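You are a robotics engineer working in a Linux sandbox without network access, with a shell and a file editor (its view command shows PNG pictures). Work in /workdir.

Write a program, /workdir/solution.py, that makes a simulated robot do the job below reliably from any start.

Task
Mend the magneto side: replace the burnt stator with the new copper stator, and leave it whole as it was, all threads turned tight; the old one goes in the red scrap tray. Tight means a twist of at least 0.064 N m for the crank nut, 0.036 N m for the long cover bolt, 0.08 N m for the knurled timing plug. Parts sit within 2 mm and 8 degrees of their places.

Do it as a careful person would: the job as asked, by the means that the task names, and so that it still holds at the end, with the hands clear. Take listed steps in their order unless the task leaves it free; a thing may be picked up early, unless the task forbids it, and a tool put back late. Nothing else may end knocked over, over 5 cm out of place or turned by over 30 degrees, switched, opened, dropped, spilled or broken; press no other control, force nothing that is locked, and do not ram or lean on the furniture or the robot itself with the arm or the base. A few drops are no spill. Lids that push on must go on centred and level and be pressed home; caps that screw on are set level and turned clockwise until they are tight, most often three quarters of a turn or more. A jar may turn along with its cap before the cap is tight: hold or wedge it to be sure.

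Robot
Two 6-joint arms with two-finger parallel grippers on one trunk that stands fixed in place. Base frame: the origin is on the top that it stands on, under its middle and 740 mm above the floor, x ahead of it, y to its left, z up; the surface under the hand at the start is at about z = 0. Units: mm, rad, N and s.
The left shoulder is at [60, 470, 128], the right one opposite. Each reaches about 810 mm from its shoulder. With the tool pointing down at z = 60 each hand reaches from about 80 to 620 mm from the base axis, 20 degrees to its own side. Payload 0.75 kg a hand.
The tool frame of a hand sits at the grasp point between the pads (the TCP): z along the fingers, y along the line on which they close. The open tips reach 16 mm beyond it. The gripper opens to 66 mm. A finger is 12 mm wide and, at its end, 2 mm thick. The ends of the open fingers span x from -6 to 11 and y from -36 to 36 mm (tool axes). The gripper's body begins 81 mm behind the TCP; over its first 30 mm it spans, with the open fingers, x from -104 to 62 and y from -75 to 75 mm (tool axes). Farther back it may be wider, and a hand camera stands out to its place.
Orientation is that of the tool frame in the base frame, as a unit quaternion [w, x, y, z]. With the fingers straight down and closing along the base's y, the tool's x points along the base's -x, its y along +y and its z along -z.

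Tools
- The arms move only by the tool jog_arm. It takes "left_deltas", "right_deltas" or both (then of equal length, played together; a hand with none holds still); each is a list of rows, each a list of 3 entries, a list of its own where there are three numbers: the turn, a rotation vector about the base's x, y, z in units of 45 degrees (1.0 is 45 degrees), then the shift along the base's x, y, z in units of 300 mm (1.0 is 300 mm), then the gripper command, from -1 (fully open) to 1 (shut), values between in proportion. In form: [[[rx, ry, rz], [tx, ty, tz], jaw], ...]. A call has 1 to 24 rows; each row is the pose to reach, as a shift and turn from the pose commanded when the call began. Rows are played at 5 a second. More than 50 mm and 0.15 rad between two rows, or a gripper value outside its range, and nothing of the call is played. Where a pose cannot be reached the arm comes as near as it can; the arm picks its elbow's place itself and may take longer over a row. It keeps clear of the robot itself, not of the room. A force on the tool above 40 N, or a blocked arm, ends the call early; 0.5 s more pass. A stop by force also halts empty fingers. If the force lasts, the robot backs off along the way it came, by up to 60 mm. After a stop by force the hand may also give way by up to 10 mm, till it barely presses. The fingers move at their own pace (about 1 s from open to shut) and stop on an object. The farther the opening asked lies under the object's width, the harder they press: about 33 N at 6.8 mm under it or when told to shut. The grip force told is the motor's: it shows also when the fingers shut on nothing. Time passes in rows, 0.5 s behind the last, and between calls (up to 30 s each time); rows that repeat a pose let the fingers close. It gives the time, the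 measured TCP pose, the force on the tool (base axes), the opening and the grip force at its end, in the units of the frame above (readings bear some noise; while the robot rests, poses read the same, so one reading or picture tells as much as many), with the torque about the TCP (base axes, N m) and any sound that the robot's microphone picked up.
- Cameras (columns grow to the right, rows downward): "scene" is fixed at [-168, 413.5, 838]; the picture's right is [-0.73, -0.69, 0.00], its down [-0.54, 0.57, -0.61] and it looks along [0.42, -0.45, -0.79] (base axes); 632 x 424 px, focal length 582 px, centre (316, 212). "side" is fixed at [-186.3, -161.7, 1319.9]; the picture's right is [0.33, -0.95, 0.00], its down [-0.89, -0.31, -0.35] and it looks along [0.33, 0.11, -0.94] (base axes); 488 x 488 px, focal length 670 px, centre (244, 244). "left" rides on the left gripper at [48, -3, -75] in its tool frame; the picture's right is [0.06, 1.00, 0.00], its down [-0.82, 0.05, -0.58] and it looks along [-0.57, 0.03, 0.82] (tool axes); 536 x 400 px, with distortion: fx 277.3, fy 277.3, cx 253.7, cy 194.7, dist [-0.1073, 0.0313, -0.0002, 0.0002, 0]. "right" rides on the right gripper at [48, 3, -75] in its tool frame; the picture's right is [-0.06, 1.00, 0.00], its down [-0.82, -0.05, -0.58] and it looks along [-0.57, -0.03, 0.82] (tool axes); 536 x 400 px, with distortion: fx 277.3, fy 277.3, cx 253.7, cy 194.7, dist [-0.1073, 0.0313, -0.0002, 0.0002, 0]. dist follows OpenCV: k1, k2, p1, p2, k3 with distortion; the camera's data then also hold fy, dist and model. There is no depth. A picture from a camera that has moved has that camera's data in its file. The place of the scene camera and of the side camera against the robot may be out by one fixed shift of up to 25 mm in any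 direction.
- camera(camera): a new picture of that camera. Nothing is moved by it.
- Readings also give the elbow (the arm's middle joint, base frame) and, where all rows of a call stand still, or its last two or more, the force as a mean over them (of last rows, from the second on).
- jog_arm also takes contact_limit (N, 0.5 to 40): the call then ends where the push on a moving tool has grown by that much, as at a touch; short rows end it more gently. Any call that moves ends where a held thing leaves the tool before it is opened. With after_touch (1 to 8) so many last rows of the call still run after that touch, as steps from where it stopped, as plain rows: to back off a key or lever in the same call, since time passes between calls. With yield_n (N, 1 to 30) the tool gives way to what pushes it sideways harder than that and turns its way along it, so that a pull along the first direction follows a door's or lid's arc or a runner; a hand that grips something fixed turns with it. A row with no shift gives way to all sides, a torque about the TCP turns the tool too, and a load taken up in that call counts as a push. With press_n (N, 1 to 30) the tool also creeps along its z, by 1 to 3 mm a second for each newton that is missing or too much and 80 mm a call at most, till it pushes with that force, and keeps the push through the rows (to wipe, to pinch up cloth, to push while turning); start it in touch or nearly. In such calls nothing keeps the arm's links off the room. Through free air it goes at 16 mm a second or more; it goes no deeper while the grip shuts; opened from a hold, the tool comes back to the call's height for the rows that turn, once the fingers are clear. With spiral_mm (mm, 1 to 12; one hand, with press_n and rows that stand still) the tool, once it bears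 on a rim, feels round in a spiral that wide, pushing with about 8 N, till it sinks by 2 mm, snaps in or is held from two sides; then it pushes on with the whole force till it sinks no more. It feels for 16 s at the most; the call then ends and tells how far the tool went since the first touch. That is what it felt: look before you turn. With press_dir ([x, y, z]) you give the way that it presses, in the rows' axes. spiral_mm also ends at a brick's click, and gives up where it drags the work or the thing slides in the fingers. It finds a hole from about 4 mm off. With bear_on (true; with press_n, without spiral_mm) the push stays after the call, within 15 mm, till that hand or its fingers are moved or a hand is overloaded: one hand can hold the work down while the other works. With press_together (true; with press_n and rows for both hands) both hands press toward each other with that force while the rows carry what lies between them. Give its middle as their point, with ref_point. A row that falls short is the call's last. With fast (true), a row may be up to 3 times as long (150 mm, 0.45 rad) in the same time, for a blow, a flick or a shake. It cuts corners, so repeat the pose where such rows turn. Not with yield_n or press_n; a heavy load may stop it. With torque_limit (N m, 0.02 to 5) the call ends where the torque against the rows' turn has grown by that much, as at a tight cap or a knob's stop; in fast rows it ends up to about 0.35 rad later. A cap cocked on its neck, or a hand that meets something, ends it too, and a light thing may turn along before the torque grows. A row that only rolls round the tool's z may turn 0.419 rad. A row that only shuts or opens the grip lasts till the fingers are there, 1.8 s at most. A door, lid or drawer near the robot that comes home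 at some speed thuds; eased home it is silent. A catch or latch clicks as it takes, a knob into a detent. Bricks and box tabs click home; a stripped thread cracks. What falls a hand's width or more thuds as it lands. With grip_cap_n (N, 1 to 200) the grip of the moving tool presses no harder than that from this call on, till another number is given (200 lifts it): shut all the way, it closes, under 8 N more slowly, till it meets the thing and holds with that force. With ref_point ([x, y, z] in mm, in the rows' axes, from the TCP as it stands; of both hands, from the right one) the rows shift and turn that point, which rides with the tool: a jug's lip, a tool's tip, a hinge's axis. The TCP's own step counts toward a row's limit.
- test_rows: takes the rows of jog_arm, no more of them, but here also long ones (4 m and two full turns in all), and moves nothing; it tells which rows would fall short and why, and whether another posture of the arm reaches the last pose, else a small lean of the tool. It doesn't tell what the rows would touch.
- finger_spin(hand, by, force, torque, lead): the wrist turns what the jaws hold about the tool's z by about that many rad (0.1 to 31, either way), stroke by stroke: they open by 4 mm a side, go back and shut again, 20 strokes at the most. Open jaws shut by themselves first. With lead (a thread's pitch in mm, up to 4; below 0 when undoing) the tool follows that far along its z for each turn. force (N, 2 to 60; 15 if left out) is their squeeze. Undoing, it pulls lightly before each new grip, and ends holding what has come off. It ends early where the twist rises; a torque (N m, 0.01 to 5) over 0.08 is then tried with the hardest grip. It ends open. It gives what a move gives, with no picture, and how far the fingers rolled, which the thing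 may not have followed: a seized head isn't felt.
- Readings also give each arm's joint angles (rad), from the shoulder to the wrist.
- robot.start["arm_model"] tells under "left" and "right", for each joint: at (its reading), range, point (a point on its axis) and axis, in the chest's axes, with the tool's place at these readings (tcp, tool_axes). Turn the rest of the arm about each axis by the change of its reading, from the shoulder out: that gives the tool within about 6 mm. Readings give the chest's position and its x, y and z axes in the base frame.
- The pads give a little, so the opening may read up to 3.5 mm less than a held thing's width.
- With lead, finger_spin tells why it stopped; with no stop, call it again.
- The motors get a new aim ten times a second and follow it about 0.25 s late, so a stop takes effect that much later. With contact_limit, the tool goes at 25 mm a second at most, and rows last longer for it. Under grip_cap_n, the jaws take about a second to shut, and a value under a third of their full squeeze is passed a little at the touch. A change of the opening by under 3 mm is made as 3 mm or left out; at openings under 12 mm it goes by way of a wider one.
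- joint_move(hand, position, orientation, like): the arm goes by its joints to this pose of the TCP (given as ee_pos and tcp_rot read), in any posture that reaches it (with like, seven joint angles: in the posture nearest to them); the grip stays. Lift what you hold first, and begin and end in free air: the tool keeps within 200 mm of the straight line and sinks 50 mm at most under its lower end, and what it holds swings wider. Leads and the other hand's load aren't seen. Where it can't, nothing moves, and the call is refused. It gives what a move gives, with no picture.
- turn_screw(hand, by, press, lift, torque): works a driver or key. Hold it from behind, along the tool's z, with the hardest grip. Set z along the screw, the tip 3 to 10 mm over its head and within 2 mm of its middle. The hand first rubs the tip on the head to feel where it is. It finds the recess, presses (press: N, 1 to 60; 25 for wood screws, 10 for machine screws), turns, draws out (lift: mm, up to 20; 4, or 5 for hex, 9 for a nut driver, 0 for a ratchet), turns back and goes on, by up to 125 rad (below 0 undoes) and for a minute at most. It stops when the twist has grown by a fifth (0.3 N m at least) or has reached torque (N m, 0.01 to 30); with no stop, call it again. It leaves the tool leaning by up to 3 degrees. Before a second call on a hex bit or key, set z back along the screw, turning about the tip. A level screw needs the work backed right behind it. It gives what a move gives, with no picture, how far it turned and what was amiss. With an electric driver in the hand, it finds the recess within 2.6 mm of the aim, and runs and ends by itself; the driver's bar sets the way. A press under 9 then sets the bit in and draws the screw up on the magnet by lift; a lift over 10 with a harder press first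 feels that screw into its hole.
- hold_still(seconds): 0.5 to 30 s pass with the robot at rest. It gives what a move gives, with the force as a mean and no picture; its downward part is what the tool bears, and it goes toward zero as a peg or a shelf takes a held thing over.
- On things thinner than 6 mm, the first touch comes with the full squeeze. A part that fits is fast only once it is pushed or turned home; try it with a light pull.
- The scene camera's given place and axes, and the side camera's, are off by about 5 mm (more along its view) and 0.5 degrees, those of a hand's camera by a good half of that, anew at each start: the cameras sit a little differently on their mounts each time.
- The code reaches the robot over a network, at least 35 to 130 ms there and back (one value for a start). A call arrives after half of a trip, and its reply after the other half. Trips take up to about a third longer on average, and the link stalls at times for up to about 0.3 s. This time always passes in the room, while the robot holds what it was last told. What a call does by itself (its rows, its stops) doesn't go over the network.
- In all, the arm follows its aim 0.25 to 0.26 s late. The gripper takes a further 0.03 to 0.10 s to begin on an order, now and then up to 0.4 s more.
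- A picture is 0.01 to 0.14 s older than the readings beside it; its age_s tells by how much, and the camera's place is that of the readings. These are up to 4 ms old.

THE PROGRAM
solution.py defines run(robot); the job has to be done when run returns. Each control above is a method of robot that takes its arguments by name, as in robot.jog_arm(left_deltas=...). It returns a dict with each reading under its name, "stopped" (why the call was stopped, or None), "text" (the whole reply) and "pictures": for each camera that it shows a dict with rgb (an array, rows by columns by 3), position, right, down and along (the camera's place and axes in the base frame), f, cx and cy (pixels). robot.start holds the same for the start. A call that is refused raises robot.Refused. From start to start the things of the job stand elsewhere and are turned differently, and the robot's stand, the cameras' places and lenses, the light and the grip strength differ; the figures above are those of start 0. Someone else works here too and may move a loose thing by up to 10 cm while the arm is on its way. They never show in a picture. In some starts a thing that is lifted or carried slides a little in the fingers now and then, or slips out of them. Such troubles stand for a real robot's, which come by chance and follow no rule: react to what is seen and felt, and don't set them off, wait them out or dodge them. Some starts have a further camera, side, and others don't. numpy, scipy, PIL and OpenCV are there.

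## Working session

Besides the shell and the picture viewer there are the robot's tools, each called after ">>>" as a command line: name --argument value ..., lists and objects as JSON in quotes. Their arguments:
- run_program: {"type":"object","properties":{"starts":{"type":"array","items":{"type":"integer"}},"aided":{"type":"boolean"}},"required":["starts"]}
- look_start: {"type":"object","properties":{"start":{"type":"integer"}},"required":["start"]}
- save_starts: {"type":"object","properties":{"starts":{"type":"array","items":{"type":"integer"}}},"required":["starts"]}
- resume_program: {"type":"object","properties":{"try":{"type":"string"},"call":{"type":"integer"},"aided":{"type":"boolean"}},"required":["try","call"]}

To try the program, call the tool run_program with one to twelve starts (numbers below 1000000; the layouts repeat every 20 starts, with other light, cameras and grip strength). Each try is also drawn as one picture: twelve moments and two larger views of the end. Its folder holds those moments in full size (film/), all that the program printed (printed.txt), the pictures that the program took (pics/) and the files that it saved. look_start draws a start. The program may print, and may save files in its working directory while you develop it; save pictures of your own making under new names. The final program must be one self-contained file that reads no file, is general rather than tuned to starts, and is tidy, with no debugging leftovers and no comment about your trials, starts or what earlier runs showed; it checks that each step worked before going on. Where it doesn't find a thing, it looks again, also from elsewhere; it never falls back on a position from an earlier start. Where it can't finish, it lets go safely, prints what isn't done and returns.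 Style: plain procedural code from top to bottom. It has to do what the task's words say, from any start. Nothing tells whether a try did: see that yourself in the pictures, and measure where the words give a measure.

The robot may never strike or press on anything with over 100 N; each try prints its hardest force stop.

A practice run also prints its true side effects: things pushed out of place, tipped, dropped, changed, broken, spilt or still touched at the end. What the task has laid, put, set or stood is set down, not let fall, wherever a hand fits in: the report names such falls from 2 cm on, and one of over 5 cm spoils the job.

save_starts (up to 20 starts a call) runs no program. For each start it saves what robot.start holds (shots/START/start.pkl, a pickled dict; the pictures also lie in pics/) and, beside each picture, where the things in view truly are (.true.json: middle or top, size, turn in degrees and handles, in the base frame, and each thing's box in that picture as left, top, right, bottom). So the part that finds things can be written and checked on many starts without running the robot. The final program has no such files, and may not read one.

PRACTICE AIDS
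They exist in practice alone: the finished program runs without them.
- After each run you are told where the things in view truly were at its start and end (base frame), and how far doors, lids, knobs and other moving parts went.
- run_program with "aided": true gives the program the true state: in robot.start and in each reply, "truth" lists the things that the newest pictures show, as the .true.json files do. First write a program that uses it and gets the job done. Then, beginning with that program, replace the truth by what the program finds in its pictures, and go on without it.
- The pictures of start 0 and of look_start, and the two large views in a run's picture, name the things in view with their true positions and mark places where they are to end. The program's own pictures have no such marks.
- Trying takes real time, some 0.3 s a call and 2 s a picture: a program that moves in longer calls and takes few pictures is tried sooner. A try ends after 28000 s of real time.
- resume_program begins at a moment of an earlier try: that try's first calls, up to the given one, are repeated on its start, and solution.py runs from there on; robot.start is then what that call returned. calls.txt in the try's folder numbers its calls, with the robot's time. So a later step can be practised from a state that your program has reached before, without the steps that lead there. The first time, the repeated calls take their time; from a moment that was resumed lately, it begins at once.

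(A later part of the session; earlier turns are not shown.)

>>> run_program --starts '[2057,580,581,582,583,584,585,586,587,588,589,591]' --aided true

```text
start 2057: the program ran to its end; ended at 2194 s after 1263 calls; force stops 0; side effects: none; picture: runs/091_start2057/film.png
truly, at the start (base frame, mm): small sprocket middle [220.0, -172.0, 69.0], turned -90.0 degrees; domed magneto cover middle [194.0, -31.0, 94.0], turned -90.0 degrees; neutral switch middle [150.0, -165.0, 64.0], turned -90.0 degrees; copper stator middle [97.0, -286.0, 8.0], turned 107.0 degrees; sprocket collar middle [220.0, -172.0, 81.0], turned -90.0 degrees; long cover bolt middle [266.0, -77.0, 88.0], turned -90.0 degrees; long cover bolt middle [192.0, 40.0, 88.0], turned -90.0 degrees; long cover bolt middle [127.0, -82.0, 88.0], turned -90.0 degrees; knurled timing plug middle [195.0, -40.0, 130.0], turned -90.0 degrees; mag scrap top [205.0, 167.0, 4.0], turned -91.0 degrees; leaflet middle [442.0, -168.0, 133.0], turned -81.0 degrees; red scrap tray middle [205.0, 167.0, 11.0], turned -91.0 degrees
truly, at the end (base frame, mm): small flywheel middle [195.0, -40.0, 75.0], turned -99.0 degrees; thick washer middle [-1.0, -144.0, 2.0], turned 37.0 degrees; small sprocket middle [220.0, -172.0, 69.0], turned -91.0 degrees; hollow dowel middle [125.0, 0.0, 60.0], turned -91.0 degrees; domed magneto cover middle [372.0, -497.0, 34.0], turned -90.0 degrees; neutral switch middle [150.0, -165.0, 64.0], turned -90.0 degrees; copper stator middle [97.0, -286.0, 8.0], turned 107.0 degrees; pick-up coil middle [253.0, -40.0, 64.0], turned -90.0 degrees; sprocket collar middle [220.0, -172.0, 82.0], turned -92.0 degrees; crank nut middle [194.0, -151.0, 59.0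], turned -139.0 degrees; long cover bolt middle [444.0, -544.0, 37.0], turned 86.0 degrees; long cover bolt middle [370.0, -427.0, 37.0], turned 82.0 degrees; long cover bolt middle [305.0, -549.0, 37.0], turned 98.0 degrees; knurled timing plug middle [373.0, -506.0, 70.0], turned -90.0 degrees; mag scrap top [205.0, 167.0, 4.0], turned -91.0 degrees; red scrap tray middle [205.0, 167.0, 11.0], turned -91.0 degrees
Trying again, because the washer left the fingers.
Trying again, because the washer left the fingers.
Trying again, because the washer left the fingers.
Trying again, because the crank nut left the fingers.
Trying again, because the washer left the fingers.
Trying again, because the crank nut left the fingers.
Trying again, because the washer left the fingers.
Trying again, because the crank nut left the fingers.
Trying again, because the washer left the fingers.

start 580: the program ran to its end; ended at 1481 s after 830 calls; force stops 0; side effects: none; picture: runs/091_start580/film.png
truly, at the start (base frame, mm): small sprocket middle [270.0, -72.0, 69.0], turned -90.0 degrees; domed magneto cover middle [244.0, 69.0, 94.0], turned -90.0 degrees; neutral switch middle [200.0, -65.0, 64.0], turned -90.0 degrees; copper stator middle [178.0, -263.0, 8.0], turned -18.0 degrees; sprocket collar middle [270.0, -72.0, 81.0], turned -90.0 degrees; long cover bolt middle [316.0, 22.0, 88.0], turned -90.0 degrees; long cover bolt middle [242.0, 140.0, 88.0], turned -90.0 degrees; long cover bolt middle [177.0, 18.0, 88.0], turned -90.0 degrees; knurled timing plug middle [245.0, 60.0, 130.0], turned -90.0 degrees; mag scrap top [314.0, 249.0, 4.0], turned -108.0 degrees; red scrap tray middle [314.0, 249.0, 11.0], turned -108.0 degrees; leaflet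 middle [530.0, -85.0, 133.0], turned -80.0 degrees
truly, at the end (base frame, mm): small flywheel middle [165.0, 265.0, 19.0], turned -84.0 degrees; thick washer middle [138.0, 272.0, 29.0], turned -70.0 degrees; small sprocket middle [270.0, -72.0, 69.0], turned -90.0 degrees; hollow dowel middle [309.0, 110.0, 60.0], turned -89.0 degrees; hollow dowel middle [175.0, 101.0, 60.0], turned -89.0 degrees; domed magneto cover middle [505.0, 338.0, 34.0], turned -90.0 degrees; oil seal middle [245.0, 60.0, 55.0], turned -90.0 degrees; neutral switch middle [200.0, -65.0, 64.0], turned -90.0 degrees; copper stator middle [178.0, -263.0, 8.0], turned -18.0 degrees; pick-up coil middle [303.0, 60.0, 64.0], turned -90.0 degrees; sprocket collar middle [270.0, -72.0, 81.0], turned -90.0 degrees; crank nut middle [276.0, 172.0, 8.0], turned 164.0 degrees; long cover bolt middle [576.0, 293.0, 37.0], turned 91.0 degrees; long cover bolt middle [503.0, 410.0, 37.0], turned 92.0 degrees; long cover bolt middle [437.0, 288.0, 37.0], turned 78.0 degrees; knurled timing plug middle [505.0, 330.0, 70.0], turned -90.0 degrees
Trying again, because the washer left the fingers.
Trying again, because the crank nut left the fingers.

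start 581: the program ran to its end; ended at 3080 s after 1892 calls; force stops 1, the hardest at 47 N; side effects: none; picture: runs/091_start581/film.png
truly, at the start (base frame, mm): small sprocket middle [270.0, -72.0, 69.0], turned -90.0 degrees; domed magneto cover middle [244.0, 69.0, 94.0], turned -90.0 degrees; neutral switch middle [200.0, -65.0, 64.0], turned -90.0 degrees; copper stator middle [101.0, -218.0, 8.0], turned -178.0 degrees; sprocket collar middle [270.0, -72.0, 81.0], turned -90.0 degrees; long cover bolt middle [316.0, 23.0, 88.0], turned -90.0 degrees; long cover bolt middle [242.0, 140.0, 88.0], turned -90.0 degrees; long cover bolt middle [177.0, 18.0, 88.0], turned -90.0 degrees; knurled timing plug middle [245.0, 60.0, 130.0], turned -90.0 degrees; mag scrap top [315.0, 306.0, 4.0], turned -82.0 degrees; leaflet middle [475.0, -77.0, 133.0], turned -83.0 degrees; red scrap tray middle [315.0, 306.0, 11.0], turned -82.0 degrees
truly, at the end (base frame, mm): 
Trying again, because the washer left the fingers.
Trying again, because the crank nut left the fingers.
Trying again, because the washer left the fingers.
Trying again, because the washer left the fingers.
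Trying again, because the washer left the fingers.
Trying again, because the washer left the fingers.

start 582: the program ran to its end; ended at 3906 s after 2316 calls; force stops 0; side effects: none; picture: runs/091_start582/film.png
truly, at the start (base frame, mm): small sprocket middle [220.0, -122.0, 69.0], turned -90.0 degrees; domed magneto cover middle [194.0, 19.0, 94.0], turned -90.0 degrees; neutral switch middle [150.0, -115.0, 64.0], turned -90.0 degrees; copper stator middle [107.0, -226.0, 8.0], turned 70.0 degrees; sprocket collar middle [220.0, -122.0, 81.0], turned -90.0 degrees; long cover bolt middle [266.0, -27.0, 88.0], turned -90.0 degrees; long cover bolt middle [192.0, 90.0, 88.0], turned -90.0 degrees; long cover bolt middle [127.0, -32.0, 88.0], turned -90.0 degrees; knurled timing plug middle [195.0, 10.0, 130.0], turned -90.0 degrees; mag scrap top [226.0, 229.0, 4.0], turned -86.0 degrees; leaflet middle [446.0, -118.0, 133.0], turned -87.0 degrees; red scrap tray middle [226.0, 229.0, 11.0], turned -86.0 degrees
truly, at the end (base frame, mm): small flywheel middle [195.0, 10.0, 75.0], turned -85.0 degrees; thick washer middle [34.0, 176.0, 2.0], turned -175.0 degrees; small sprocket middle [220.0, -122.0, 69.0], turned -90.0 degrees; hollow dowel middle [125.0, 51.0, 60.0], turned -86.0 degrees; domed magneto cover middle [361.0, 387.0, 34.0], turned -90.0 degrees; neutral switch middle [150.0, -115.0, 64.0], turned -90.0 degrees; copper stator middle [107.0, -226.0, 8.0], turned 70.0 degrees; pick-up coil middle [253.0, 10.0, 64.0], turned -90.0 degrees; sprocket collar middle [220.0, -122.0, 81.0], turned -90.0 degrees; crank nut middle [138.0, 68.0, 56.0], turned -5.0 degrees; long cover bolt middle [433.0, 340.0, 37.0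], turned 91.0 degrees; long cover bolt middle [360.0, 458.0, 37.0], turned 107.0 degrees; long cover bolt middle [295.0, 335.0, 37.0], turned -61.0 degrees; knurled timing plug middle [362.0, 378.0, 70.0], turned -90.0 degrees; mag scrap top [226.0, 229.0, 4.0], turned -86.0 degrees; red scrap tray middle [226.0, 229.0, 11.0], turned -86.0 degrees
Trying again, because the washer left the fingers.
Trying again, because the crank nut left the fingers.
Trying again, because the washer left the fingers.
Trying again, because the crank nut left the fingers.
Trying again, because the washer left the fingers.
Trying again, because the crank nut left the fingers.
Trying again, because the washer left the fingers.

start 583: the program ran to its end; ended at 1803 s after 1020 calls; force stops 0; side effects: none; picture: runs/091_start583/film.png
truly, at the start (base frame, mm): small sprocket middle [270.0, -172.0, 69.0], turned -90.0 degrees; domed magneto cover middle [244.0, -31.0, 94.0], turned -90.0 degrees; oil seal middle [270.0, -172.0, 55.0], turned -90.0 degrees; neutral switch middle [200.0, -165.0, 64.0], turned -90.0 degrees; copper stator middle [111.0, -219.0, 8.0], turned -3.0 degrees; sprocket collar middle [270.0, -172.0, 81.0], turned -90.0 degrees; long cover bolt middle [316.0, -78.0, 88.0], turned -90.0 degrees; long cover bolt middle [242.0, 40.0, 88.0], turned -90.0 degrees; long cover bolt middle [177.0, -82.0, 88.0], turned -90.0 degrees; knurled timing plug middle [245.0, -40.0, 130.0], turned -90.0 degrees; mag scrap top [278.0, 171.0, 4.0], turned -60.0 degrees; red scrap tray middle [278.0, 171.0, 11.0], turned -60.0 degrees; leaflet middle [545.0, -41.0, 133.0], turned -84.0 degrees
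truly, at the end (base frame, mm): small flywheel middle [223.0, -301.0, 19.0], turned -91.0 degrees; thick washer middle [179.0, -78.0, 62.0], turned -6.0 degrees; small sprocket middle [270.0, -172.0, 69.0], turned -90.0 degrees; hollow dowel middle [309.0, 10.0, 60.0], turned -90.0 degrees; hollow dowel middle [175.0, 0.0, 60.0], turned -90.0 degrees; domed magneto cover middle [440.0, -355.0, 34.0], turned -90.0 degrees; oil seal middle [245.0, -40.0, 55.0], turned -90.0 degrees; oil seal middle [270.0, -172.0, 55.0], turned -90.0 degrees; neutral switch middle [200.0, -165.0, 64.0], turned -90.0 degrees; copper stator middle [111.0, -219.0, 8.0], turned -3.0 degrees; pick-up coil middle [303.0, -40.0, 64.0], turned -90.0 degrees; sprocket collar middle [270.0, -172.0, 81.0], turned -90.0 degrees; crank nut middle [226.0, -126.0, 59.0], turned 164.0 degrees; long cover bolt middle [511.0, -402.0, 37.0], turned 93.0 degrees; long cover bolt middle [437.0, -285.0, 37.0], turned 84.0 degrees; long cover bolt middle [373.0, -407.0, 37.0], turned 108.0 degrees
Trying again, because the washer left the fingers.
Trying again, because the crank nut left the fingers.
Trying again, because the crank nut left the fingers.

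start 584: the program ran to its end; ended at 2288 s after 1355 calls; force stops 0; side effects: none; picture: runs/091_start584/film.png
truly, at the start (base frame, mm): small sprocket middle [220.0, -72.0, 69.0], turned -90.0 degrees; domed magneto cover middle [194.0, 69.0, 94.0], turned -90.0 degrees; neutral switch middle [150.0, -65.0, 64.0], turned -90.0 degrees; copper stator middle [178.0, -201.0, 8.0], turned 177.0 degrees; sprocket collar middle [220.0, -72.0, 81.0], turned -90.0 degrees; long cover bolt middle [266.0, 23.0, 88.0], turned -90.0 degrees; long cover bolt middle [192.0, 140.0, 88.0], turned -90.0 degrees; long cover bolt middle [127.0, 18.0, 88.0], turned -90.0 degrees; knurled timing plug middle [195.0, 60.0, 130.0], turned -90.0 degrees; mag scrap top [188.0, 295.0, 4.0], turned -95.0 degrees; leaflet middle [489.0, 123.0, 133.0], turned -86.0 degrees; red scrap tray middle [188.0, 295.0, 11.0], turned -95.0 degrees
truly, at the end (base frame, mm): 
Trying again, because the washer left the fingers.
Trying again, because the crank nut left the fingers.

start 585: the program ran to its end; ended at 2416 s after 1474 calls; force stops 1, the hardest at 40 N; side effects: none; picture: runs/091_start585/film.png
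truly, at the start (base frame, mm): small sprocket middle [270.0, -72.0, 69.0], turned -90.0 degrees; domed magneto cover middle [244.0, 69.0, 94.0], turned -90.0 degrees; neutral switch middle [200.0, -65.0, 64.0], turned -90.0 degrees; copper stator middle [102.0, -146.0, 8.0], turned 169.0 degrees; sprocket collar middle [270.0, -72.0, 81.0], turned -90.0 degrees; long cover bolt middle [316.0, 22.0, 88.0], turned -90.0 degrees; long cover bolt middle [242.0, 140.0, 88.0], turned -90.0 degrees; long cover bolt middle [177.0, 18.0, 88.0], turned -90.0 degrees; knurled timing plug middle [245.0, 60.0, 130.0], turned -90.0 degrees; mag scrap top [214.0, 325.0, 4.0], turned -75.0 degrees; red scrap tray middle [214.0, 325.0, 11.0], turned -75.0 degrees; leaflet middle [459.0, 62.0, 133.0], turned -93.0 degrees
truly, at the end (base frame, mm): small flywheel middle [245.0, 60.0, 75.0], turned -90.0 degrees; small sprocket middle [270.0, -72.0, 69.0], turned -90.0 degrees; domed magneto cover middle [292.0, 528.0, 34.0], turned -90.0 degrees; neutral switch middle [200.0, -65.0, 64.0], turned -90.0 degrees; copper stator middle [102.0, -146.0, 8.0], turned 169.0 degrees; pick-up coil middle [303.0, 60.0, 64.0], turned -90.0 degrees; sprocket collar middle [270.0, -72.0, 81.0], turned -90.0 degrees; crank nut middle [71.0, 201.0, 6.0], turned -30.0 degrees; long cover bolt middle [362.0, 481.0, 37.0], turned 95.0 degrees; long cover bolt middle [289.0, 599.0, 37.0], turned 99.0 degrees; long cover bolt middle [224.0, 477.0, 37.0], turned 78.0 degrees; knurled timing plug middle [292.0, 519.0, 70.0], turned -90.0 degrees; mag scrap top [214.0, 325.0, 4.0], turned -75.0 degrees; red scrap tray middle [214.0, 325.0, 11.0], turned -75.0 degrees; leaflet middle [460.0, 62.0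, 133.0], turned -94.0 degrees
Trying again, because the washer left the fingers.
Trying again, because the crank nut left the fingers.
Trying again, because the washer left the fingers.
Trying again, because the crank nut left the fingers.
Trying again, because the washer left the fingers.
Trying again, because the crank nut left the fingers.
Trying again, because the washer left the fingers.
Trying again, because the crank nut left the fingers.

start 586: the program ran to its end; ended at 1838 s after 1184 calls; force stops 1, the hardest at 40 N; side effects: none; picture: runs/091_start586/film.png
truly, at the start (base frame, mm): small sprocket middle [270.0, -172.0, 69.0], turned -90.0 degrees; domed magneto cover middle [244.0, -31.0, 94.0], turned -90.0 degrees; neutral switch middle [200.0, -165.0, 64.0], turned -90.0 degrees; copper stator middle [34.0, -192.0, 8.0], turned -62.0 degrees; sprocket collar middle [270.0, -172.0, 81.0], turned -90.0 degrees; long cover bolt middle [316.0, -78.0, 88.0], turned -90.0 degrees; long cover bolt middle [242.0, 40.0, 88.0], turned -90.0 degrees; long cover bolt middle [177.0, -82.0, 88.0], turned -90.0 degrees; knurled timing plug middle [245.0, -40.0, 130.0], turned -90.0 degrees; mag scrap top [177.0, 214.0, 4.0], turned -87.0 degrees; leaflet middle [492.0, -195.0, 133.0], turned -93.0 degrees; red scrap tray middle [177.0, 214.0, 11.0], turned -87.0 degrees
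truly, at the end (base frame, mm): 
Trying again, because the washer left the fingers.
Trying again, because the crank nut left the fingers.
Trying again, because the washer left the fingers.
Trying again, because the washer left the fingers.
Trying again, because the washer left the fingers.

start 587: the program ran to its end; ended at 1857 s after 1100 calls; force stops 0; side effects: none; picture: runs/091_start587/film.png
truly, at the start (base frame, mm): small sprocket middle [220.0, -172.0, 69.0], turned -90.0 degrees; domed magneto cover middle [194.0, -31.0, 94.0], turned -90.0 degrees; neutral switch middle [150.0, -165.0, 64.0], turned -90.0 degrees; copper stator middle [25.0, -202.0, 8.0], turned -13.0 degrees; sprocket collar middle [220.0, -172.0, 81.0], turned -90.0 degrees; long cover bolt middle [266.0, -77.0, 88.0], turned -90.0 degrees; long cover bolt middle [192.0, 40.0, 88.0], turned -90.0 degrees; long cover bolt middle [127.0, -82.0, 88.0], turned -90.0 degrees; knurled timing plug middle [195.0, -40.0, 130.0], turned -90.0 degrees; mag scrap top [225.0, 133.0, 4.0], turned -171.0 degrees; red scrap tray middle [225.0, 133.0, 11.0], turned -171.0 degrees; leaflet middle [494.0, -103.0, 133.0], turned -91.0 degrees
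truly, at the end (base frame, mm): small flywheel middle [195.0, -39.0, 75.0], turned -91.0 degrees; small sprocket middle [220.0, -172.0, 69.0], turned -90.0 degrees; hollow dowel middle [259.0, 10.0, 60.0], turned -90.0 degrees; hollow dowel middle [125.0, 0.0, 60.0], turned -90.0 degrees; domed magneto cover middle [303.0, -574.0, 34.0], turned -90.0 degrees; neutral switch middle [150.0, -165.0, 64.0], turned -90.0 degrees; copper stator middle [25.0, -202.0, 8.0], turned -13.0 degrees; pick-up coil middle [253.0, -40.0, 64.0], turned -90.0 degrees; sprocket collar middle [220.0, -172.0, 81.0], turned -90.0 degrees; crank nut middle [-49.0, -136.0, 6.0], turned -30.0 degrees; long cover bolt middle [373.0, -620.0, 37.0], turned 99.0 degrees; long cover bolt middle [300.0, -503.0, 37.0], turned 77.0 degrees; long cover bolt middle [235.0, -625.0, 37.0], turned 92.0 degrees; knurled timing plug middle [303.0, -582.0, 70.0], turned -90.0 degrees; mag scrap top [225.0, 133.0, 4.0], turned -171.0 degrees; red scrap tray middle [225.0, 133.0, 11.0], turned -171.0 degrees
Trying again, because the washer left the fingers.
Trying again, because the crank nut left the fingers.
Trying again, because the crank nut left the fingers.
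Trying again, because the crank nut left the fingers.
Trying again, because the crank nut left the fingers.

start 588: the program ran to its end; ended at 2154 s after 1276 calls; force stops 0; side effects: none; picture: runs/091_start588/film.png
truly, at the start (base frame, mm): small sprocket middle [270.0, -72.0, 69.0], turned -90.0 degrees; domed magneto cover middle [244.0, 69.0, 94.0], turned -90.0 degrees; neutral switch middle [200.0, -65.0, 64.0], turned -90.0 degrees; copper stator middle [159.0, -247.0, 8.0], turned 62.0 degrees; sprocket collar middle [270.0, -72.0, 81.0], turned -90.0 degrees; long cover bolt middle [316.0, 23.0, 88.0], turned -90.0 degrees; long cover bolt middle [242.0, 140.0, 88.0], turned -90.0 degrees; long cover bolt middle [177.0, 18.0, 88.0], turned -90.0 degrees; knurled timing plug middle [245.0, 60.0, 130.0], turned -90.0 degrees; mag scrap top [311.0, 272.0, 4.0], turned -89.0 degrees; leaflet middle [498.0, 0.0, 133.0], turned -90.0 degrees; red scrap tray middle [311.0, 272.0, 11.0], turned -89.0 degrees
truly, at the end (base frame, mm): small flywheel middle [245.0, 60.0, 75.0], turned -90.0 degrees; thick washer middle [181.0, 225.0, 2.0], turned -125.0 degrees; small sprocket middle [270.0, -72.0, 69.0], turned -90.0 degrees; hollow dowel middle [175.0, 101.0, 60.0], turned -90.0 degrees; domed magneto cover middle [502.0, 338.0, 34.0], turned -90.0 degrees; neutral switch middle [200.0, -65.0, 64.0], turned -90.0 degrees; copper stator middle [159.0, -247.0, 8.0], turned 62.0 degrees; sprocket collar middle [270.0, -72.0, 81.0], turned -90.0 degrees; crank nut middle [233.0, 118.0, 61.0], turned 67.0 degrees; long cover bolt middle [573.0, 291.0, 37.0], turned 98.0 degrees; long cover bolt middle [500.0, 409.0,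 37.0], turned 94.0 degrees; long cover bolt middle [435.0, 287.0, 37.0], turned 76.0 degrees; knurled timing plug middle [502.0, 329.0, 70.0], turned -90.0 degrees; mag scrap top [311.0, 272.0, 4.0], turned -89.0 degrees; red scrap tray middle [311.0, 272.0, 11.0], turned -89.0 degrees; leaflet middle [498.0, 0.0, 133.0], turned -90.0 degrees
Trying again, because the flywheel left the fingers.
Trying again, because the washer left the fingers.
Trying again, because the crank nut left the fingers.
Trying again, because the washer left the fingers.
Trying again, because the washer left the fingers.
Trying again, because the washer left the fingers.

start 589: the program ran to its end; ended at 1773 s after 1099 calls; force stops 0; side effects: mag nut on the floor; picture: runs/091_start589/film.png
truly, at the start (base frame, mm): small sprocket middle [220.0, -72.0, 69.0], turned -90.0 degrees; domed magneto cover middle [194.0, 69.0, 94.0], turned -90.0 degrees; oil seal middle [220.0, -72.0, 55.0], turned -90.0 degrees; neutral switch middle [150.0, -65.0, 64.0], turned -90.0 degrees; copper stator middle [34.0, -246.0, 8.0], turned -89.0 degrees; sprocket collar middle [220.0, -72.0, 81.0], turned -90.0 degrees; long cover bolt middle [266.0, 22.0, 88.0], turned -90.0 degrees; long cover bolt middle [192.0, 140.0, 88.0], turned -90.0 degrees; long cover bolt middle [127.0, 18.0, 88.0], turned -90.0 degrees; knurled timing plug middle [195.0, 60.0, 130.0], turned -90.0 degrees; mag scrap top [151.0, 307.0, 4.0], turned -79.0 degrees; red scrap tray middle [151.0, 307.0, 11.0], turned -79.0 degrees; leaflet middle [463.0, 25.0, 133.0], turned -83.0 degrees
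truly, at the end (base frame, mm): small flywheel middle [195.0, 60.0, 75.0], turned -83.0 degrees; thick washer middle [342.0, 339.0, 2.0], turned -53.0 degrees; small sprocket middle [220.0, -72.0, 69.0], turned -90.0 degrees; hollow dowel middle [259.0, 110.0, 60.0], turned -87.0 degrees; hollow dowel middle [125.0, 100.0, 60.0], turned -90.0 degrees; domed magneto cover middle [383.0, 529.0, 34.0], turned -90.0 degrees; neutral switch middle [150.0, -65.0, 64.0], turned -90.0 degrees; copper stator middle [34.0, -246.0, 8.0], turned -89.0 degrees; pick-up coil middle [253.0, 60.0, 64.0], turned -90.0 degrees; sprocket collar middle [220.0, -72.0, 81.0], turned -90.0 degrees; long cover bolt middle [453.0, 483.0, 37.0], turned 88.0 degrees; long cover bolt middle [380.0, 601.0, 37.0], turned 96.0 degrees; long cover bolt middle [314.0, 479.0, 37.0], turned -67.0 degrees; knurled timing plug middle [383.0, 520.0, 70.0], turned -90.0 degrees; burnt stator middle [195.0, 60.0, 66.0], turned -90.0 degrees; mag scrap top [151.0, 307.0, 4.0], turned -79.0 degrees
Trying again, because the washer left the fingers.
Trying again, because the crank nut left the fingers.
Trying again, because the washer left the fingers.
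Trying again, because the washer left the fingers.
Trying again, because the washer left the fingers.

start 591: the program ran to its end; ended at 2360 s after 1491 calls; force stops 0; side effects: none; picture: runs/091_start591/film.png
truly, at the start (base frame, mm): small sprocket middle [220.0, -122.0, 69.0], turned -90.0 degrees; domed magneto cover middle [194.0, 19.0, 94.0], turned -90.0 degrees; neutral switch middle [150.0, -115.0, 64.0], turned -90.0 degrees; copper stator middle [113.0, -267.0, 8.0], turned -42.0 degrees; sprocket collar middle [220.0, -122.0, 81.0], turned -90.0 degrees; long cover bolt middle [266.0, -27.0, 88.0], turned -90.0 degrees; long cover bolt middle [192.0, 90.0, 88.0], turned -90.0 degrees; long cover bolt middle [127.0, -32.0, 88.0], turned -90.0 degrees; knurled timing plug middle [195.0, 10.0, 130.0], turned -90.0 degrees; mag scrap top [115.0, 236.0, 4.0], turned -104.0 degrees; leaflet middle [449.0, 65.0, 133.0], turned -86.0 degrees; red scrap tray middle [115.0, 236.0, 11.0], turned -104.0 degrees
truly, at the end (base frame, mm): small flywheel middle [382.0, -255.0, 19.0], turned -95.0 degrees; small sprocket middle [220.0, -122.0, 69.0], turned -90.0 degrees; hollow dowel middle [259.0, 60.0, 60.0], turned -91.0 degrees; hollow dowel middle [125.0, 50.0, 60.0], turned -91.0 degrees; domed magneto cover middle [325.0, -488.0, 34.0], turned -90.0 degrees; neutral switch middle [150.0, -115.0, 64.0], turned -90.0 degrees; copper stator middle [113.0, -267.0, 8.0], turned -42.0 degrees; pick-up coil middle [253.0, 10.0, 64.0], turned -90.0 degrees; sprocket collar middle [220.0, -122.0, 81.0], turned -90.0 degrees; crank nut middle [0.0, -214.0, 6.0], turned -30.0 degrees; long cover bolt middle [397.0, -535.0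, 37.0], turned 105.0 degrees; long cover bolt middle [323.0, -418.0, 37.0], turned 84.0 degrees; long cover bolt middle [258.0, -540.0, 37.0], turned 16.0 degrees; knurled timing plug middle [326.0, -497.0, 70.0], turned -90.0 degrees; burnt stator middle [195.0, 10.0, 66.0], turned -90.0 degrees; mag scrap top [115.0, 236.0, 4.0], turned -104.0 degrees
Trying again, because the washer left the fingers.
Trying again, because the crank nut left the fingers.
Trying again, because the washer left the fingers.
Trying again, because the crank nut left the fingers.
Trying again, because the washer left the fingers.
Trying again, because the crank nut left the fingers.
Trying again, because the washer left the fingers.
Trying again, because the crank nut left the fingers.
```

```bash
cd /workdir; for d in runs/091_*; do echo "## $d"; grep "DROP\|RECOVERED\|FAILED\|STUCK\|CRASH\|Error" $d/log.txt | cut -c1-135 | sed 's/RECOVERED.*/OK/' | tr '\n' '|' | sed 's/|\(\[[0-9]* [0-9]*\] DROP\)/\n\1/g'; echo; done; grep -c . runs/091_start581/log.txt
```

```text
## runs/091_start2057
[510 883] DROP washer [-39.65 -35.48 134.77] T[0, 0, 96] y-36 t180|[646 1137] OK
[677 1182] DROP crank nut [   3.63 -170.41  136.63] T[1, -101, 56] y63 t0|[760 1322] OK
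[786 1360] DROP washer [-196.95 -100.81  134.75] T[-169, -100, 2] y-82 t0|[821 1404] OK
[848 1443] DROP crank nut [   5.16 -238.64  138.87] T[3, -167, 56] y-57 t0|[904 1544] OK
[929 1579] DROP washer [-98.58 -91.27 134.42] T[-9, -111, 52] y31 t0|[1046 1816] OK
[1068 1845] DROP crank nut [   3.46 -170.31  137.61] T[0, -110, 60] y-46 t99|[1203 2115] FAILED crank nut the crank nut has fallen where the hand cannot get at it T[-1, -111, 59] y-49 t102
[1230 2150] DROP washer [-42.45 -35.64 133.5 ] T[0, 0, 96] y125 t0|[1263 2194] OK|
## runs/091_start580
[492 836] DROP washer [-83.81  30.6  134.9 ] T[-22, 7, 90] y3 t33|[525 902] FAILED washer the washer has fallen where the hand cannot get at it 
[549 931] DROP crank nut [-77.52  61.26 137.99] T[31, 112, 8] y-106 t165|[828 1479] FAILED crank nut the crank nut was not found |
## runs/091_start581
[492 807] DROP washer [-64.49 171.7  134.4 ] T[-58, 149, 2] y7 t0|[531 851] OK
[566 895] DROP crank nut [-141.38  164.9   136.68] |[1114 1880] FAILED crank nut the crank nut could not be moved 
[1143 1916] DROP washer [-31.26  85.84 133.34] T[-9, 25, 85] y56 t7|[1218 2043] OK
[1245 2079] DROP washer [-39.88 114.68 134.73] T[-15, 55, 59] y-59 t133|[1704 2797] OK
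[1796 2930] DROP washer [-51.65 144.02 133.72] T[-32, 91, 52] y14 t180|[1892 3080] OK|
## runs/091_start582
[518 872] DROP washer [-67.07  70.6  135.03] T[-12, 29, 85] y6 t5|[615 1045] OK
[638 1076] DROP crank nut [-156.53  144.76  137.26] T[-131, 124, 6] y76 t0|[681 1133] OK
[706 1167] DROP washer [-68.34  70.13 135.01] T[-18, 23, 85] y63 t6|[769 1274] OK
[792 1308] DROP crank nut [-155.3   145.24  138.64] T[-77, 123, 6] y76 t0|[823 1344] OK
[847 1374] DROP washer [-114.16  120.83  134.75] T[-90, 84, 2] y-40 t0|[887 1423] OK
[910 1453] DROP crank nut [-110.82  104.02  138.37] T[-59, 60, 56] y72 t0|[1638 2712] FAILED crank nut the crank nut could not be moved T[-59, 60, 56] y72 t0
[1693 2786] DROP washer [-67.52  70.49 137.08] T[-39, -5, 84] y57 t180|[2316 3906] OK|
## runs/091_start583
[477 789] DROP washer [-106.25  -47.93  134.99] T[-69, -41, 62] y75 t180|[510 854] FAILED washer the washer has fallen where the hand cannot get at it T[-69, -41, 62] y75 t180
[544 897] DROP crank nut [-86.98 -41.32 138.65] T[-67, -119, 56] y174 t0|[745 1301] OK
[767 1330] DROP crank nut [-84.18 -40.85 135.86] T[-19, -86, 59] y-106 t102|[1018 1800] FAILED crank nut the crank nut was not found T[-19, -86, 59] y-106 t102|
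## runs/091_start584
[545 878] DROP washer [-121.72  103.76  136.03] T[-57, 60, 56] y13 t26|[1223 2074] FAILED washer the washer could not be moved 
[1249 2106] DROP crank nut [-92.67  54.62 136.57] T[-38, 27, 88] y65 t0|[1353 2285] FAILED crank nut the crank nut was not found |
## runs/091_start585
[479 824] DROP washer [-96.79  31.78 133.56] T[-33, 19, 84] y-27 t180|[546 935] OK
[570 968] DROP crank nut [-149.6   121.67  138.93] |[603 1008] OK
[628 1040] DROP washer [-159.63   56.34  134.23] T[-158, 10, 7] y-110 t30|[843 1396] OK
[867 1427] DROP crank nut [-99.1   78.88 138.83] T[-94, 81, 9] y76 t102|[957 1574] OK
[987 1613] DROP washer [-160.72   56.82  134.12] T[-109, 42, 2] y116 t0|[1033 1675] OK
[1055 1705] DROP crank nut [-100.59   79.21  137.6 ] T[-147, 17, 10] y137 t90|[1238 2026] OK
[1262 2057] DROP washer [-161.67   59.12  135.19] T[-168, 12, 7] y-23 t28|[1354 2201] OK
[1378 2232] DROP crank nut [-73.05  61.01 137.66] T[88, 203, 6] y109 t0|[1474 2416] OK|
## runs/091_start586
[539 892] DROP washer [-157.48  -67.09  134.43] T[-133, -56, 2] y-2 t180|[575 936] OK
[602 972] DROP crank nut [-117.46 -192.91  135.95] |[646 1061] FAILED crank nut the crank nut has fallen where the hand cannot get at it 
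[675 1096] DROP washer [-121.54  -52.36  135.55] |[868 1362] OK
[895 1398] DROP washer [-124.42  -54.45  135.5 ] |[1061 1667] OK
[1145 1790] DROP washer [-157.02  -69.89  135.17] T[-120, -56, 2] y107 t0|[1184 1838] OK|
## runs/091_start587
[481 832] DROP washer [   6.06 -134.73  134.44] T[2, -56, 57] y-88 t25|[746 1362] FAILED washer the washer has fallen where the hand cannot get at it T[1, -55, 52] y-93 t0
[769 1391] DROP crank nut [-135.28 -104.88  136.95] T[-79, -64, 56] y136 t0|[826 1487] OK
[850 1517] DROP crank nut [-54.4  -39.63 136.17] T[0, 0, 110] y-180 t0|[881 1560] OK
[904 1590] DROP crank nut [-161.91 -126.93  137.61] T[-110, -86, 6] y168 t0|[1047 1788] OK
[1069 1817] DROP crank nut [-162.69 -126.08  137.75] T[-114, -102, 6] y110 t0|[1100 1857] OK|
## runs/091_start588
[516 857] DROP washer [-29.97  78.56 133.49] T[-29, 32, 84] y-41 t180|[576 958] OK
[609 1002] DROP crank nut [-61.18  72.82 139.92] T[-13, 57, 61] y163 t53|[1016 1817] FAILED crank nut the crank nut could not be moved T[-12, 57, 61] y160 t55
[1117 1966] DROP washer [-64.09 162.76 135.69] T[-58, 120, 2] y-167 t180|[1154 2008] OK
[1180 2041] DROP washer [-64.35 164.09 133.79] T[-58, 146, 2] y-172 t180|[1217 2084] OK
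[1242 2115] DROP washer [-63.51 163.6  135.03] T[-38, 122, 2] y-34 t0|[1276 2154] OK|
## runs/091_start589
[546 918] DROP washer [ 19.62  88.77 135.65] T[-7, 33, 85] y-162 t175|[609 1026] OK
[641 1073] DROP crank nut [-144.08  114.53  138.16] T[-2028, -1933, -695] y137 t94|[777 1335] FAILED crank nut the crank nut was not found |[914 1531] OK
[943 1569] DROP washer [ 12.27  64.43 134.54] T[-61, 151, 2] y31 t180|[1029 1680] OK
[1064 1728] DROP washer [ 13.71  60.88 134.45] |[1099 1773] OK|
## runs/091_start591
[537 913] DROP washer [-125.83 -154.67  134.58] T[-117, -141, 2] y53 t180|[574 960] OK
[605 1004] DROP crank nut [-195.45 -223.62  136.79] T[-155, -177, 6] y115 t0|[658 1077] OK
[687 1118] DROP washer [-171.78 -147.58  132.99] T[-163, -128, 2] y-56 t180|[721 1160] OK
[748 1197] DROP crank nut [-194.93 -224.2   138.1 ] |[784 1242] OK
[813 1281] DROP washer [-44.94 -51.15 134.21] T[5, -32, 85] y-57 t5|[933 1462] OK
[957 1494] DROP crank nut [-103.01 -130.34  136.77] T[-59, -66, 56] y-23 t0|[1126 1794] OK|[1271 2010] OK
[1297 2047] DROP crank nut [-87.72 -96.81 139.54] T[-49, -27, 60] y-138 t90|[1491 2360] OK|
456
```

```bash
cd /workdir && n=0; for d in runs/0[5-8][0-9]_*; do if [ -f $d/printed.txt ] && ! grep -q "HOOK\|^NEW = " $d/solution.py && grep -q "^RESUME = None\|^def run(robot):" $d/solution.py && ! grep -q "^RESUME = (" $d/solution.py; then n=$((n+1)); t=$(sort -u $d/printed.txt | grep -v "^The stator" | sed 's/Trying again, because //; s/Not done.*//' | tr '\n' ' '); [ -n "$t" ] && echo "$d $t" | cut -c6-210; fi; done; echo $n
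```

```text
050_start1005 the washer left the fingers. 
050_start1006 Stopped because the left camera does not get a clear view of the engine.  
050_start1009 the flywheel left the fingers. 
056_start409 the burnt stator left the fingers. 
056_start411 the cover does not go into its place as it is held. 
057_start504 Stopped because the crank nut meets something where it is to be set down.  
057_start506 the cover does not go into its place as it is held. 
057_start509 the burnt stator left the fingers. 
059_start2000 Stopped because the fingers do not find the cover bolt.  the cover left the fingers. 
059_start2001 the cover does not go into its place as it is held. 
059_start2004 Stopped because the fingers do not find the cover bolt.  
059_start2007 Stopped because the washer could not be moved.  
059_start2010 the washer left the fingers. 
060_start2004 domed magneto cover [194.0, 69.0, 118.0] 0 long cover bolt [127.0, 17.0, 112.0] 0 long cover bolt [190.0, 140.0, 112.0] 0 long cover bolt [265.0, 24.0, 112.0] 0 {'clock': 1127.9, 'left_ee_pos
061_start2004 domed magneto cover [194.0, 68.0, 94.0] 0 long cover bolt [127.0, 18.0, 94.0] 0 long cover bolt [266.0, 22.0, 94.0] 0 long cover bolt [31.0, 326.0, 36.0] 94 long cover bolt [32.0, 325.0, 15.0
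062_start2004 domed magneto cover [193.0, 69.0, 110.0] -90.0 0 knurled timing plug [194.0, 60.0, 146.0] -90.0 0 long cover bolt [126.0, 17.0, 104.0] -47.0 0 long cover bolt [190.0, 140.0, 104.0] 81.0 0 lon
067_start2007 the washer left the fingers. 
075_start517 the flywheel left the fingers. 
075_start518 the flywheel left the fingers. 
075_start519 the flywheel left the fingers. 
076_start529 Stopped because the flywheel could not be moved.  the flywheel left the fingers. 
077_start2015 the flywheel left the fingers. 
077_start2019 Stopped because the scrap tray or the copper stator was not found.  
077_start2022 the cover left the fingers. 
079_start2029 the flywheel left the fingers. 
079_start2030 the washer left the fingers. 
079_start2032 the flywheel left the fingers. the washer left the fingers. 
079_start2039 Stopped because the copper stator was not found.  
080_start2039 the flywheel left the fingers. 
080_start549 the burnt stator left the fingers. 
080_start553 Stopped because the cover could not be moved.  the cover does not sit in its place. the cover left the fingers. 
080_start559 Stopped because the fingers do not find the crank nut.  
084_start2045 the washer left the fingers. 
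084_start567 the flywheel left the fingers. 
085_start2053 Stopped because the fingers do not find the cover bolt.  the cover does not sit in its place. 
085_start2054 the crank nut does not go into its place as it is held. 
085_start2056 the copper stator left the fingers. the cover left the fingers. 
085_start2057 Stopped because the washer was not found.  the washer left the fingers. 
085_start2058 the flywheel left the fingers. 
086_start2053 left [('cover', [194.0, 18.0, 105.0], -90.0, 0), (' bolt', [266.0, -28.0, 99.0], 100.0, 0), (' bolt', [191.0, 89.0, 99.0], 90.0, 0), (' bolt', [127.0, -33.0, 98.0], -32.0, 0), (' plug', [195.
087_start2053 left_ee_pos: [199.8, 12.2, 156.9] left_force: [-0.8, 3.1, -0.2] left_g left_mean force: [-1.16, 3.32, -1.22] left_moment: [-0.08, -0.04, 0.01] left_tcp_rot: [-0.005, 0.386, 0.922, 0.009] scen
137
```

```bash
cd /workdir && grep -n "== refit the cover" -A22 runs/080_start553/log.txt | cut -c1-190; for r in 086 087; do cat runs/${r}_start2053/printed.txt | cut -c1-900; echo; tail -22 runs/${r}_start2053/solution.py | cut -c1-200; done
```

```text
112:[694 1137] == refit the cover
113-[699 1145]  guess cover [276.36 255.51  -0.32] 0.2 t 0 0.93 0.93 78 True
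114-[699 1145] found cover [276.36 255.51  -0.32] 0.2 t 0 T[275, 264, 34] y0 t0
115-[699 1145]  grip [-0. -0. -1.] 45 0.0
116-[702 1149]  again [-0.14 -0.11 -0.13] -0.2 t 0 0.91 0.69
117-[706 1153]  again [ 0.15 -0.14 -0.06] -0.1 t 0 0.95 0.62
118-[708 1156] shut cover 27.7 [277.81 253.81  84.63] T[276, 264, 34] y0 t0
119-[709 1156]  hold cover [0.54 0.22 0.17] [-0.    0.03 -0.1 ] 0.88 0.44 T[276, 264, 34] y0 t0
120-[714 1164]  hold cover [-0.12  0.01  0.13] [-0.09  0.03  0.4 ] 0.86 0.44 T[-2, 8, 163] y0 t0
121-[723 1176]  over cover [  1.81  -1.17 158.58] T[-1, 9, 107] y1 t0
122-[723 1176]  rests cover 0.8 [  1.81  -1.17 158.58] T[-1, 9, 107] y1 t0
123-[729 1183]  lies cover [0.75 1.12 6.31] [ 1.01 -2.23  0.6 ] 0.89 0.67 T[-2, 10, 100] y1 t3
124-[729 1183] LOST the cover does not sit in its place [  1.91  -0.92 202.41] T[-2, 10, 100] y1 t3
125-[734 1188]  guess cover [ 0.49  1.76 66.67] -179.6 t 3 0.82 0.82 69 True
126-[734 1188]  guess cover [ 0.54  1.87 66.68] -179.5 t 3 0.81 0.81 68 True
127-[734 1188] found cover [ 0.49  1.76 66.67] -179.6 t 3 T[-2, 10, 100] y1 t3
128-[734 1188]  grip [ 0.04  0.02 -1.  ] 15 0.0
129-[736 1197]  again [-0.04 -0.54 -0.47] -179.3 t 2 0.84 0.62
130-[739 1200]  again [0.2  0.16 0.09] -179.2 t 2 0.89 0.58
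131-[751 1216] shut cover 27.7 [ -2.46  -2.08 151.65] T[-2, 10, 100] y1 t3
132-[752 1216]  hold cover [ 0.07  0.58 -0.12] [-0.17 -0.11 -0.1 ] 0.75 0.39 T[-2, 10, 100] y1 t3
133-[755 1227] STOP stopped in row 14 (left hand): the held thing left the tool; the commanded pose is now the measured one
134-[756 1228] LOST the cover left the fingers [ -2.35  -2.79 170.68] T[-3, 11, 100] y2 t3
{'left_ee_pos': [199.7, 11.9, 155.8], 'left_tcp_rot': [-0.005, 0.387, 0.922, 0.009], 'left_force': [1.5, -4.7, -4.9], 'left_mean force': [1.38, -5.39, -5.15], 'left_moment': [0.15, 0.16, 0.01], 'left_grip_width': 27.8, 'left_grip_force': 32.3, 'left_joint angles': [1.276, 0.447, 0.0, 1.182, -0.003, 1.534, 0.482], 'left_elbow': [113.1, 294.3, 373.1], "left joints allow a turn about the tool's z of": [3.491, -2.443]}
scene [('cover', [194.0, 18.0, 105.0], -90.0, 0), (' bolt', [266.0, -28.0, 99.0], 100.0, 0), (' bolt', [191.0, 89.0, 99.0], 90.0, 0), (' bolt', [127.0, -33.0, 98.0], -32.0, 0), (' plug', [195.0, 10.0, 141.0], -90.0, 0)]
left [('cover', [194.0, 18.0, 105.0], -90.0, 0), (' bolt', [266.0, -28.0, 99.0], 100.0, 0), (' bolt', [191.0, 89.0, 99.0], 90.0, 0), (' bolt', [127.0, -33.0, 98.0], -32.0, 0), (' plug', [195.0, 10.0, 141.0], -90.0, 0)]
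open [('cover', [194.0, 19.0, 94.0], -90.0, 0), (' bolt', [266.0, -28.0, 94.0], 100.0, 0), (' bolt', [192.0, 90.0, 94.0], 80.0, 0), (' bolt', [127.0, -32.0, 94.0], -31.0, 0), (' plug', [194.0, 10.0, 130.0], -90.0, 0)]
scene [('cover', [194.0, 19.0, 94.0], -90.0, 0), (' bolt', [266.0, -28.0, 94.0], 100.0, 0), (' bolt', [192.0, 90.0, 94.0], 80.0, 0), (' bolt', [127.0, -32.0, 94.0], -31.0, 0), (' plug', [194.0, 10.0, 130.0], -90.0, 0)]
left [('cover', [194.0, 19.0, 94.0], -90.0, 0), (' bolt', [266.0, -28.0, 94.0], 100.0, 0), (' bolt', [192.0, 90.0, 94.0], 80.0, 0), (' bolt', [127.0, -32.0, 94.0], -31.0, 0), (' plug', [194.0, 10.0, 130.0], -90.0, 0)]

import numpy as np, pickle
def show(tag, r):
    print(tag, [(t['name'][-5:], t['centre'], t.get('yaw'), t.get('tilt')) for t in r.get('truth', []) if any(k in t['name'] for k in ('cover', 'plug'))])
def run(robot):
    s = robot.start
    print({k: s[k] for k in s if k.startswith('left')})
    out = [s]
    for c in ('scene', 'left'):
        r = robot.camera(camera=c); show(c, r); out.append(r)
    r = robot.jog_arm(left_deltas=[[[0, 0, 0], [0, 0, 0], 1 - 46 / 33]]); show('open', r); out.append(r)
    for c in ('scene', 'left'):
        r = robot.camera(camera=c); show(c, r); out.append(r)
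    pickle.dump(out, open('out.pkl', 'wb'))
{'stopped': None, 'clock': 1207.4, 'left_ee_pos': [199.8, 12.2, 156.9], 'left_tcp_rot': [-0.005, 0.386, 0.922, 0.009], 'left_force': [-0.8, 3.1, -0.2], 'left_mean force': [-1.16, 3.32, -1.22], 'left_moment': [-0.08, -0.04, 0.01], 'left_grip_width': 45.8, 'left_grip_force': 0.1, 'left_joint angles': [1.276, 0.445, 0.0, 1.18, -0.005, 1.536, 0.482], 'left_elbow': [113.1, 295.3, 373.1], "left joints allow a turn about the tool's z of": [3.491, -2.443]} clock: 1207.4
left_ee_pos: [199.8, 12.2, 156.9]
left_tcp_rot: [-0.005, 0.386, 0.922, 0.009]
left_force: [-0.8, 3.1, -0.2]
left_mean force: [-1.16, 3.32, -1.22]
left_moment: [-0.08, -0.04, 0.01]
left_g
scene [('cover', [196.0, 26.0, 100.0], -94.0, 4), (' bolt', [263.0, -26.0, 97.0], 112.0, 4), (' bolt', [284.0, 144.0, 37.0], 141.0, 168), (' bolt', [126.0, -20.0, 88.0], -105.0, 2), (' plug', [195.0, 15.0, 135.0], -93.0, 4)]

import numpy as np, pickle
def show(tag, r):
    print(tag, [(t['name'][-5:], t['centre'], t.get('yaw'), t.get('tilt')) for t in r.get('truth', []) if any(k in t['name'] for k in ('cover', 'plug'))])
def run(robot):
    s = robot.start
    print({k: s[k] for k in s if k.startswith('left') or k in ('clock', 'stopped')}, s['text'][:200])
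    show('scene', robot.camera(camera='scene'))
```

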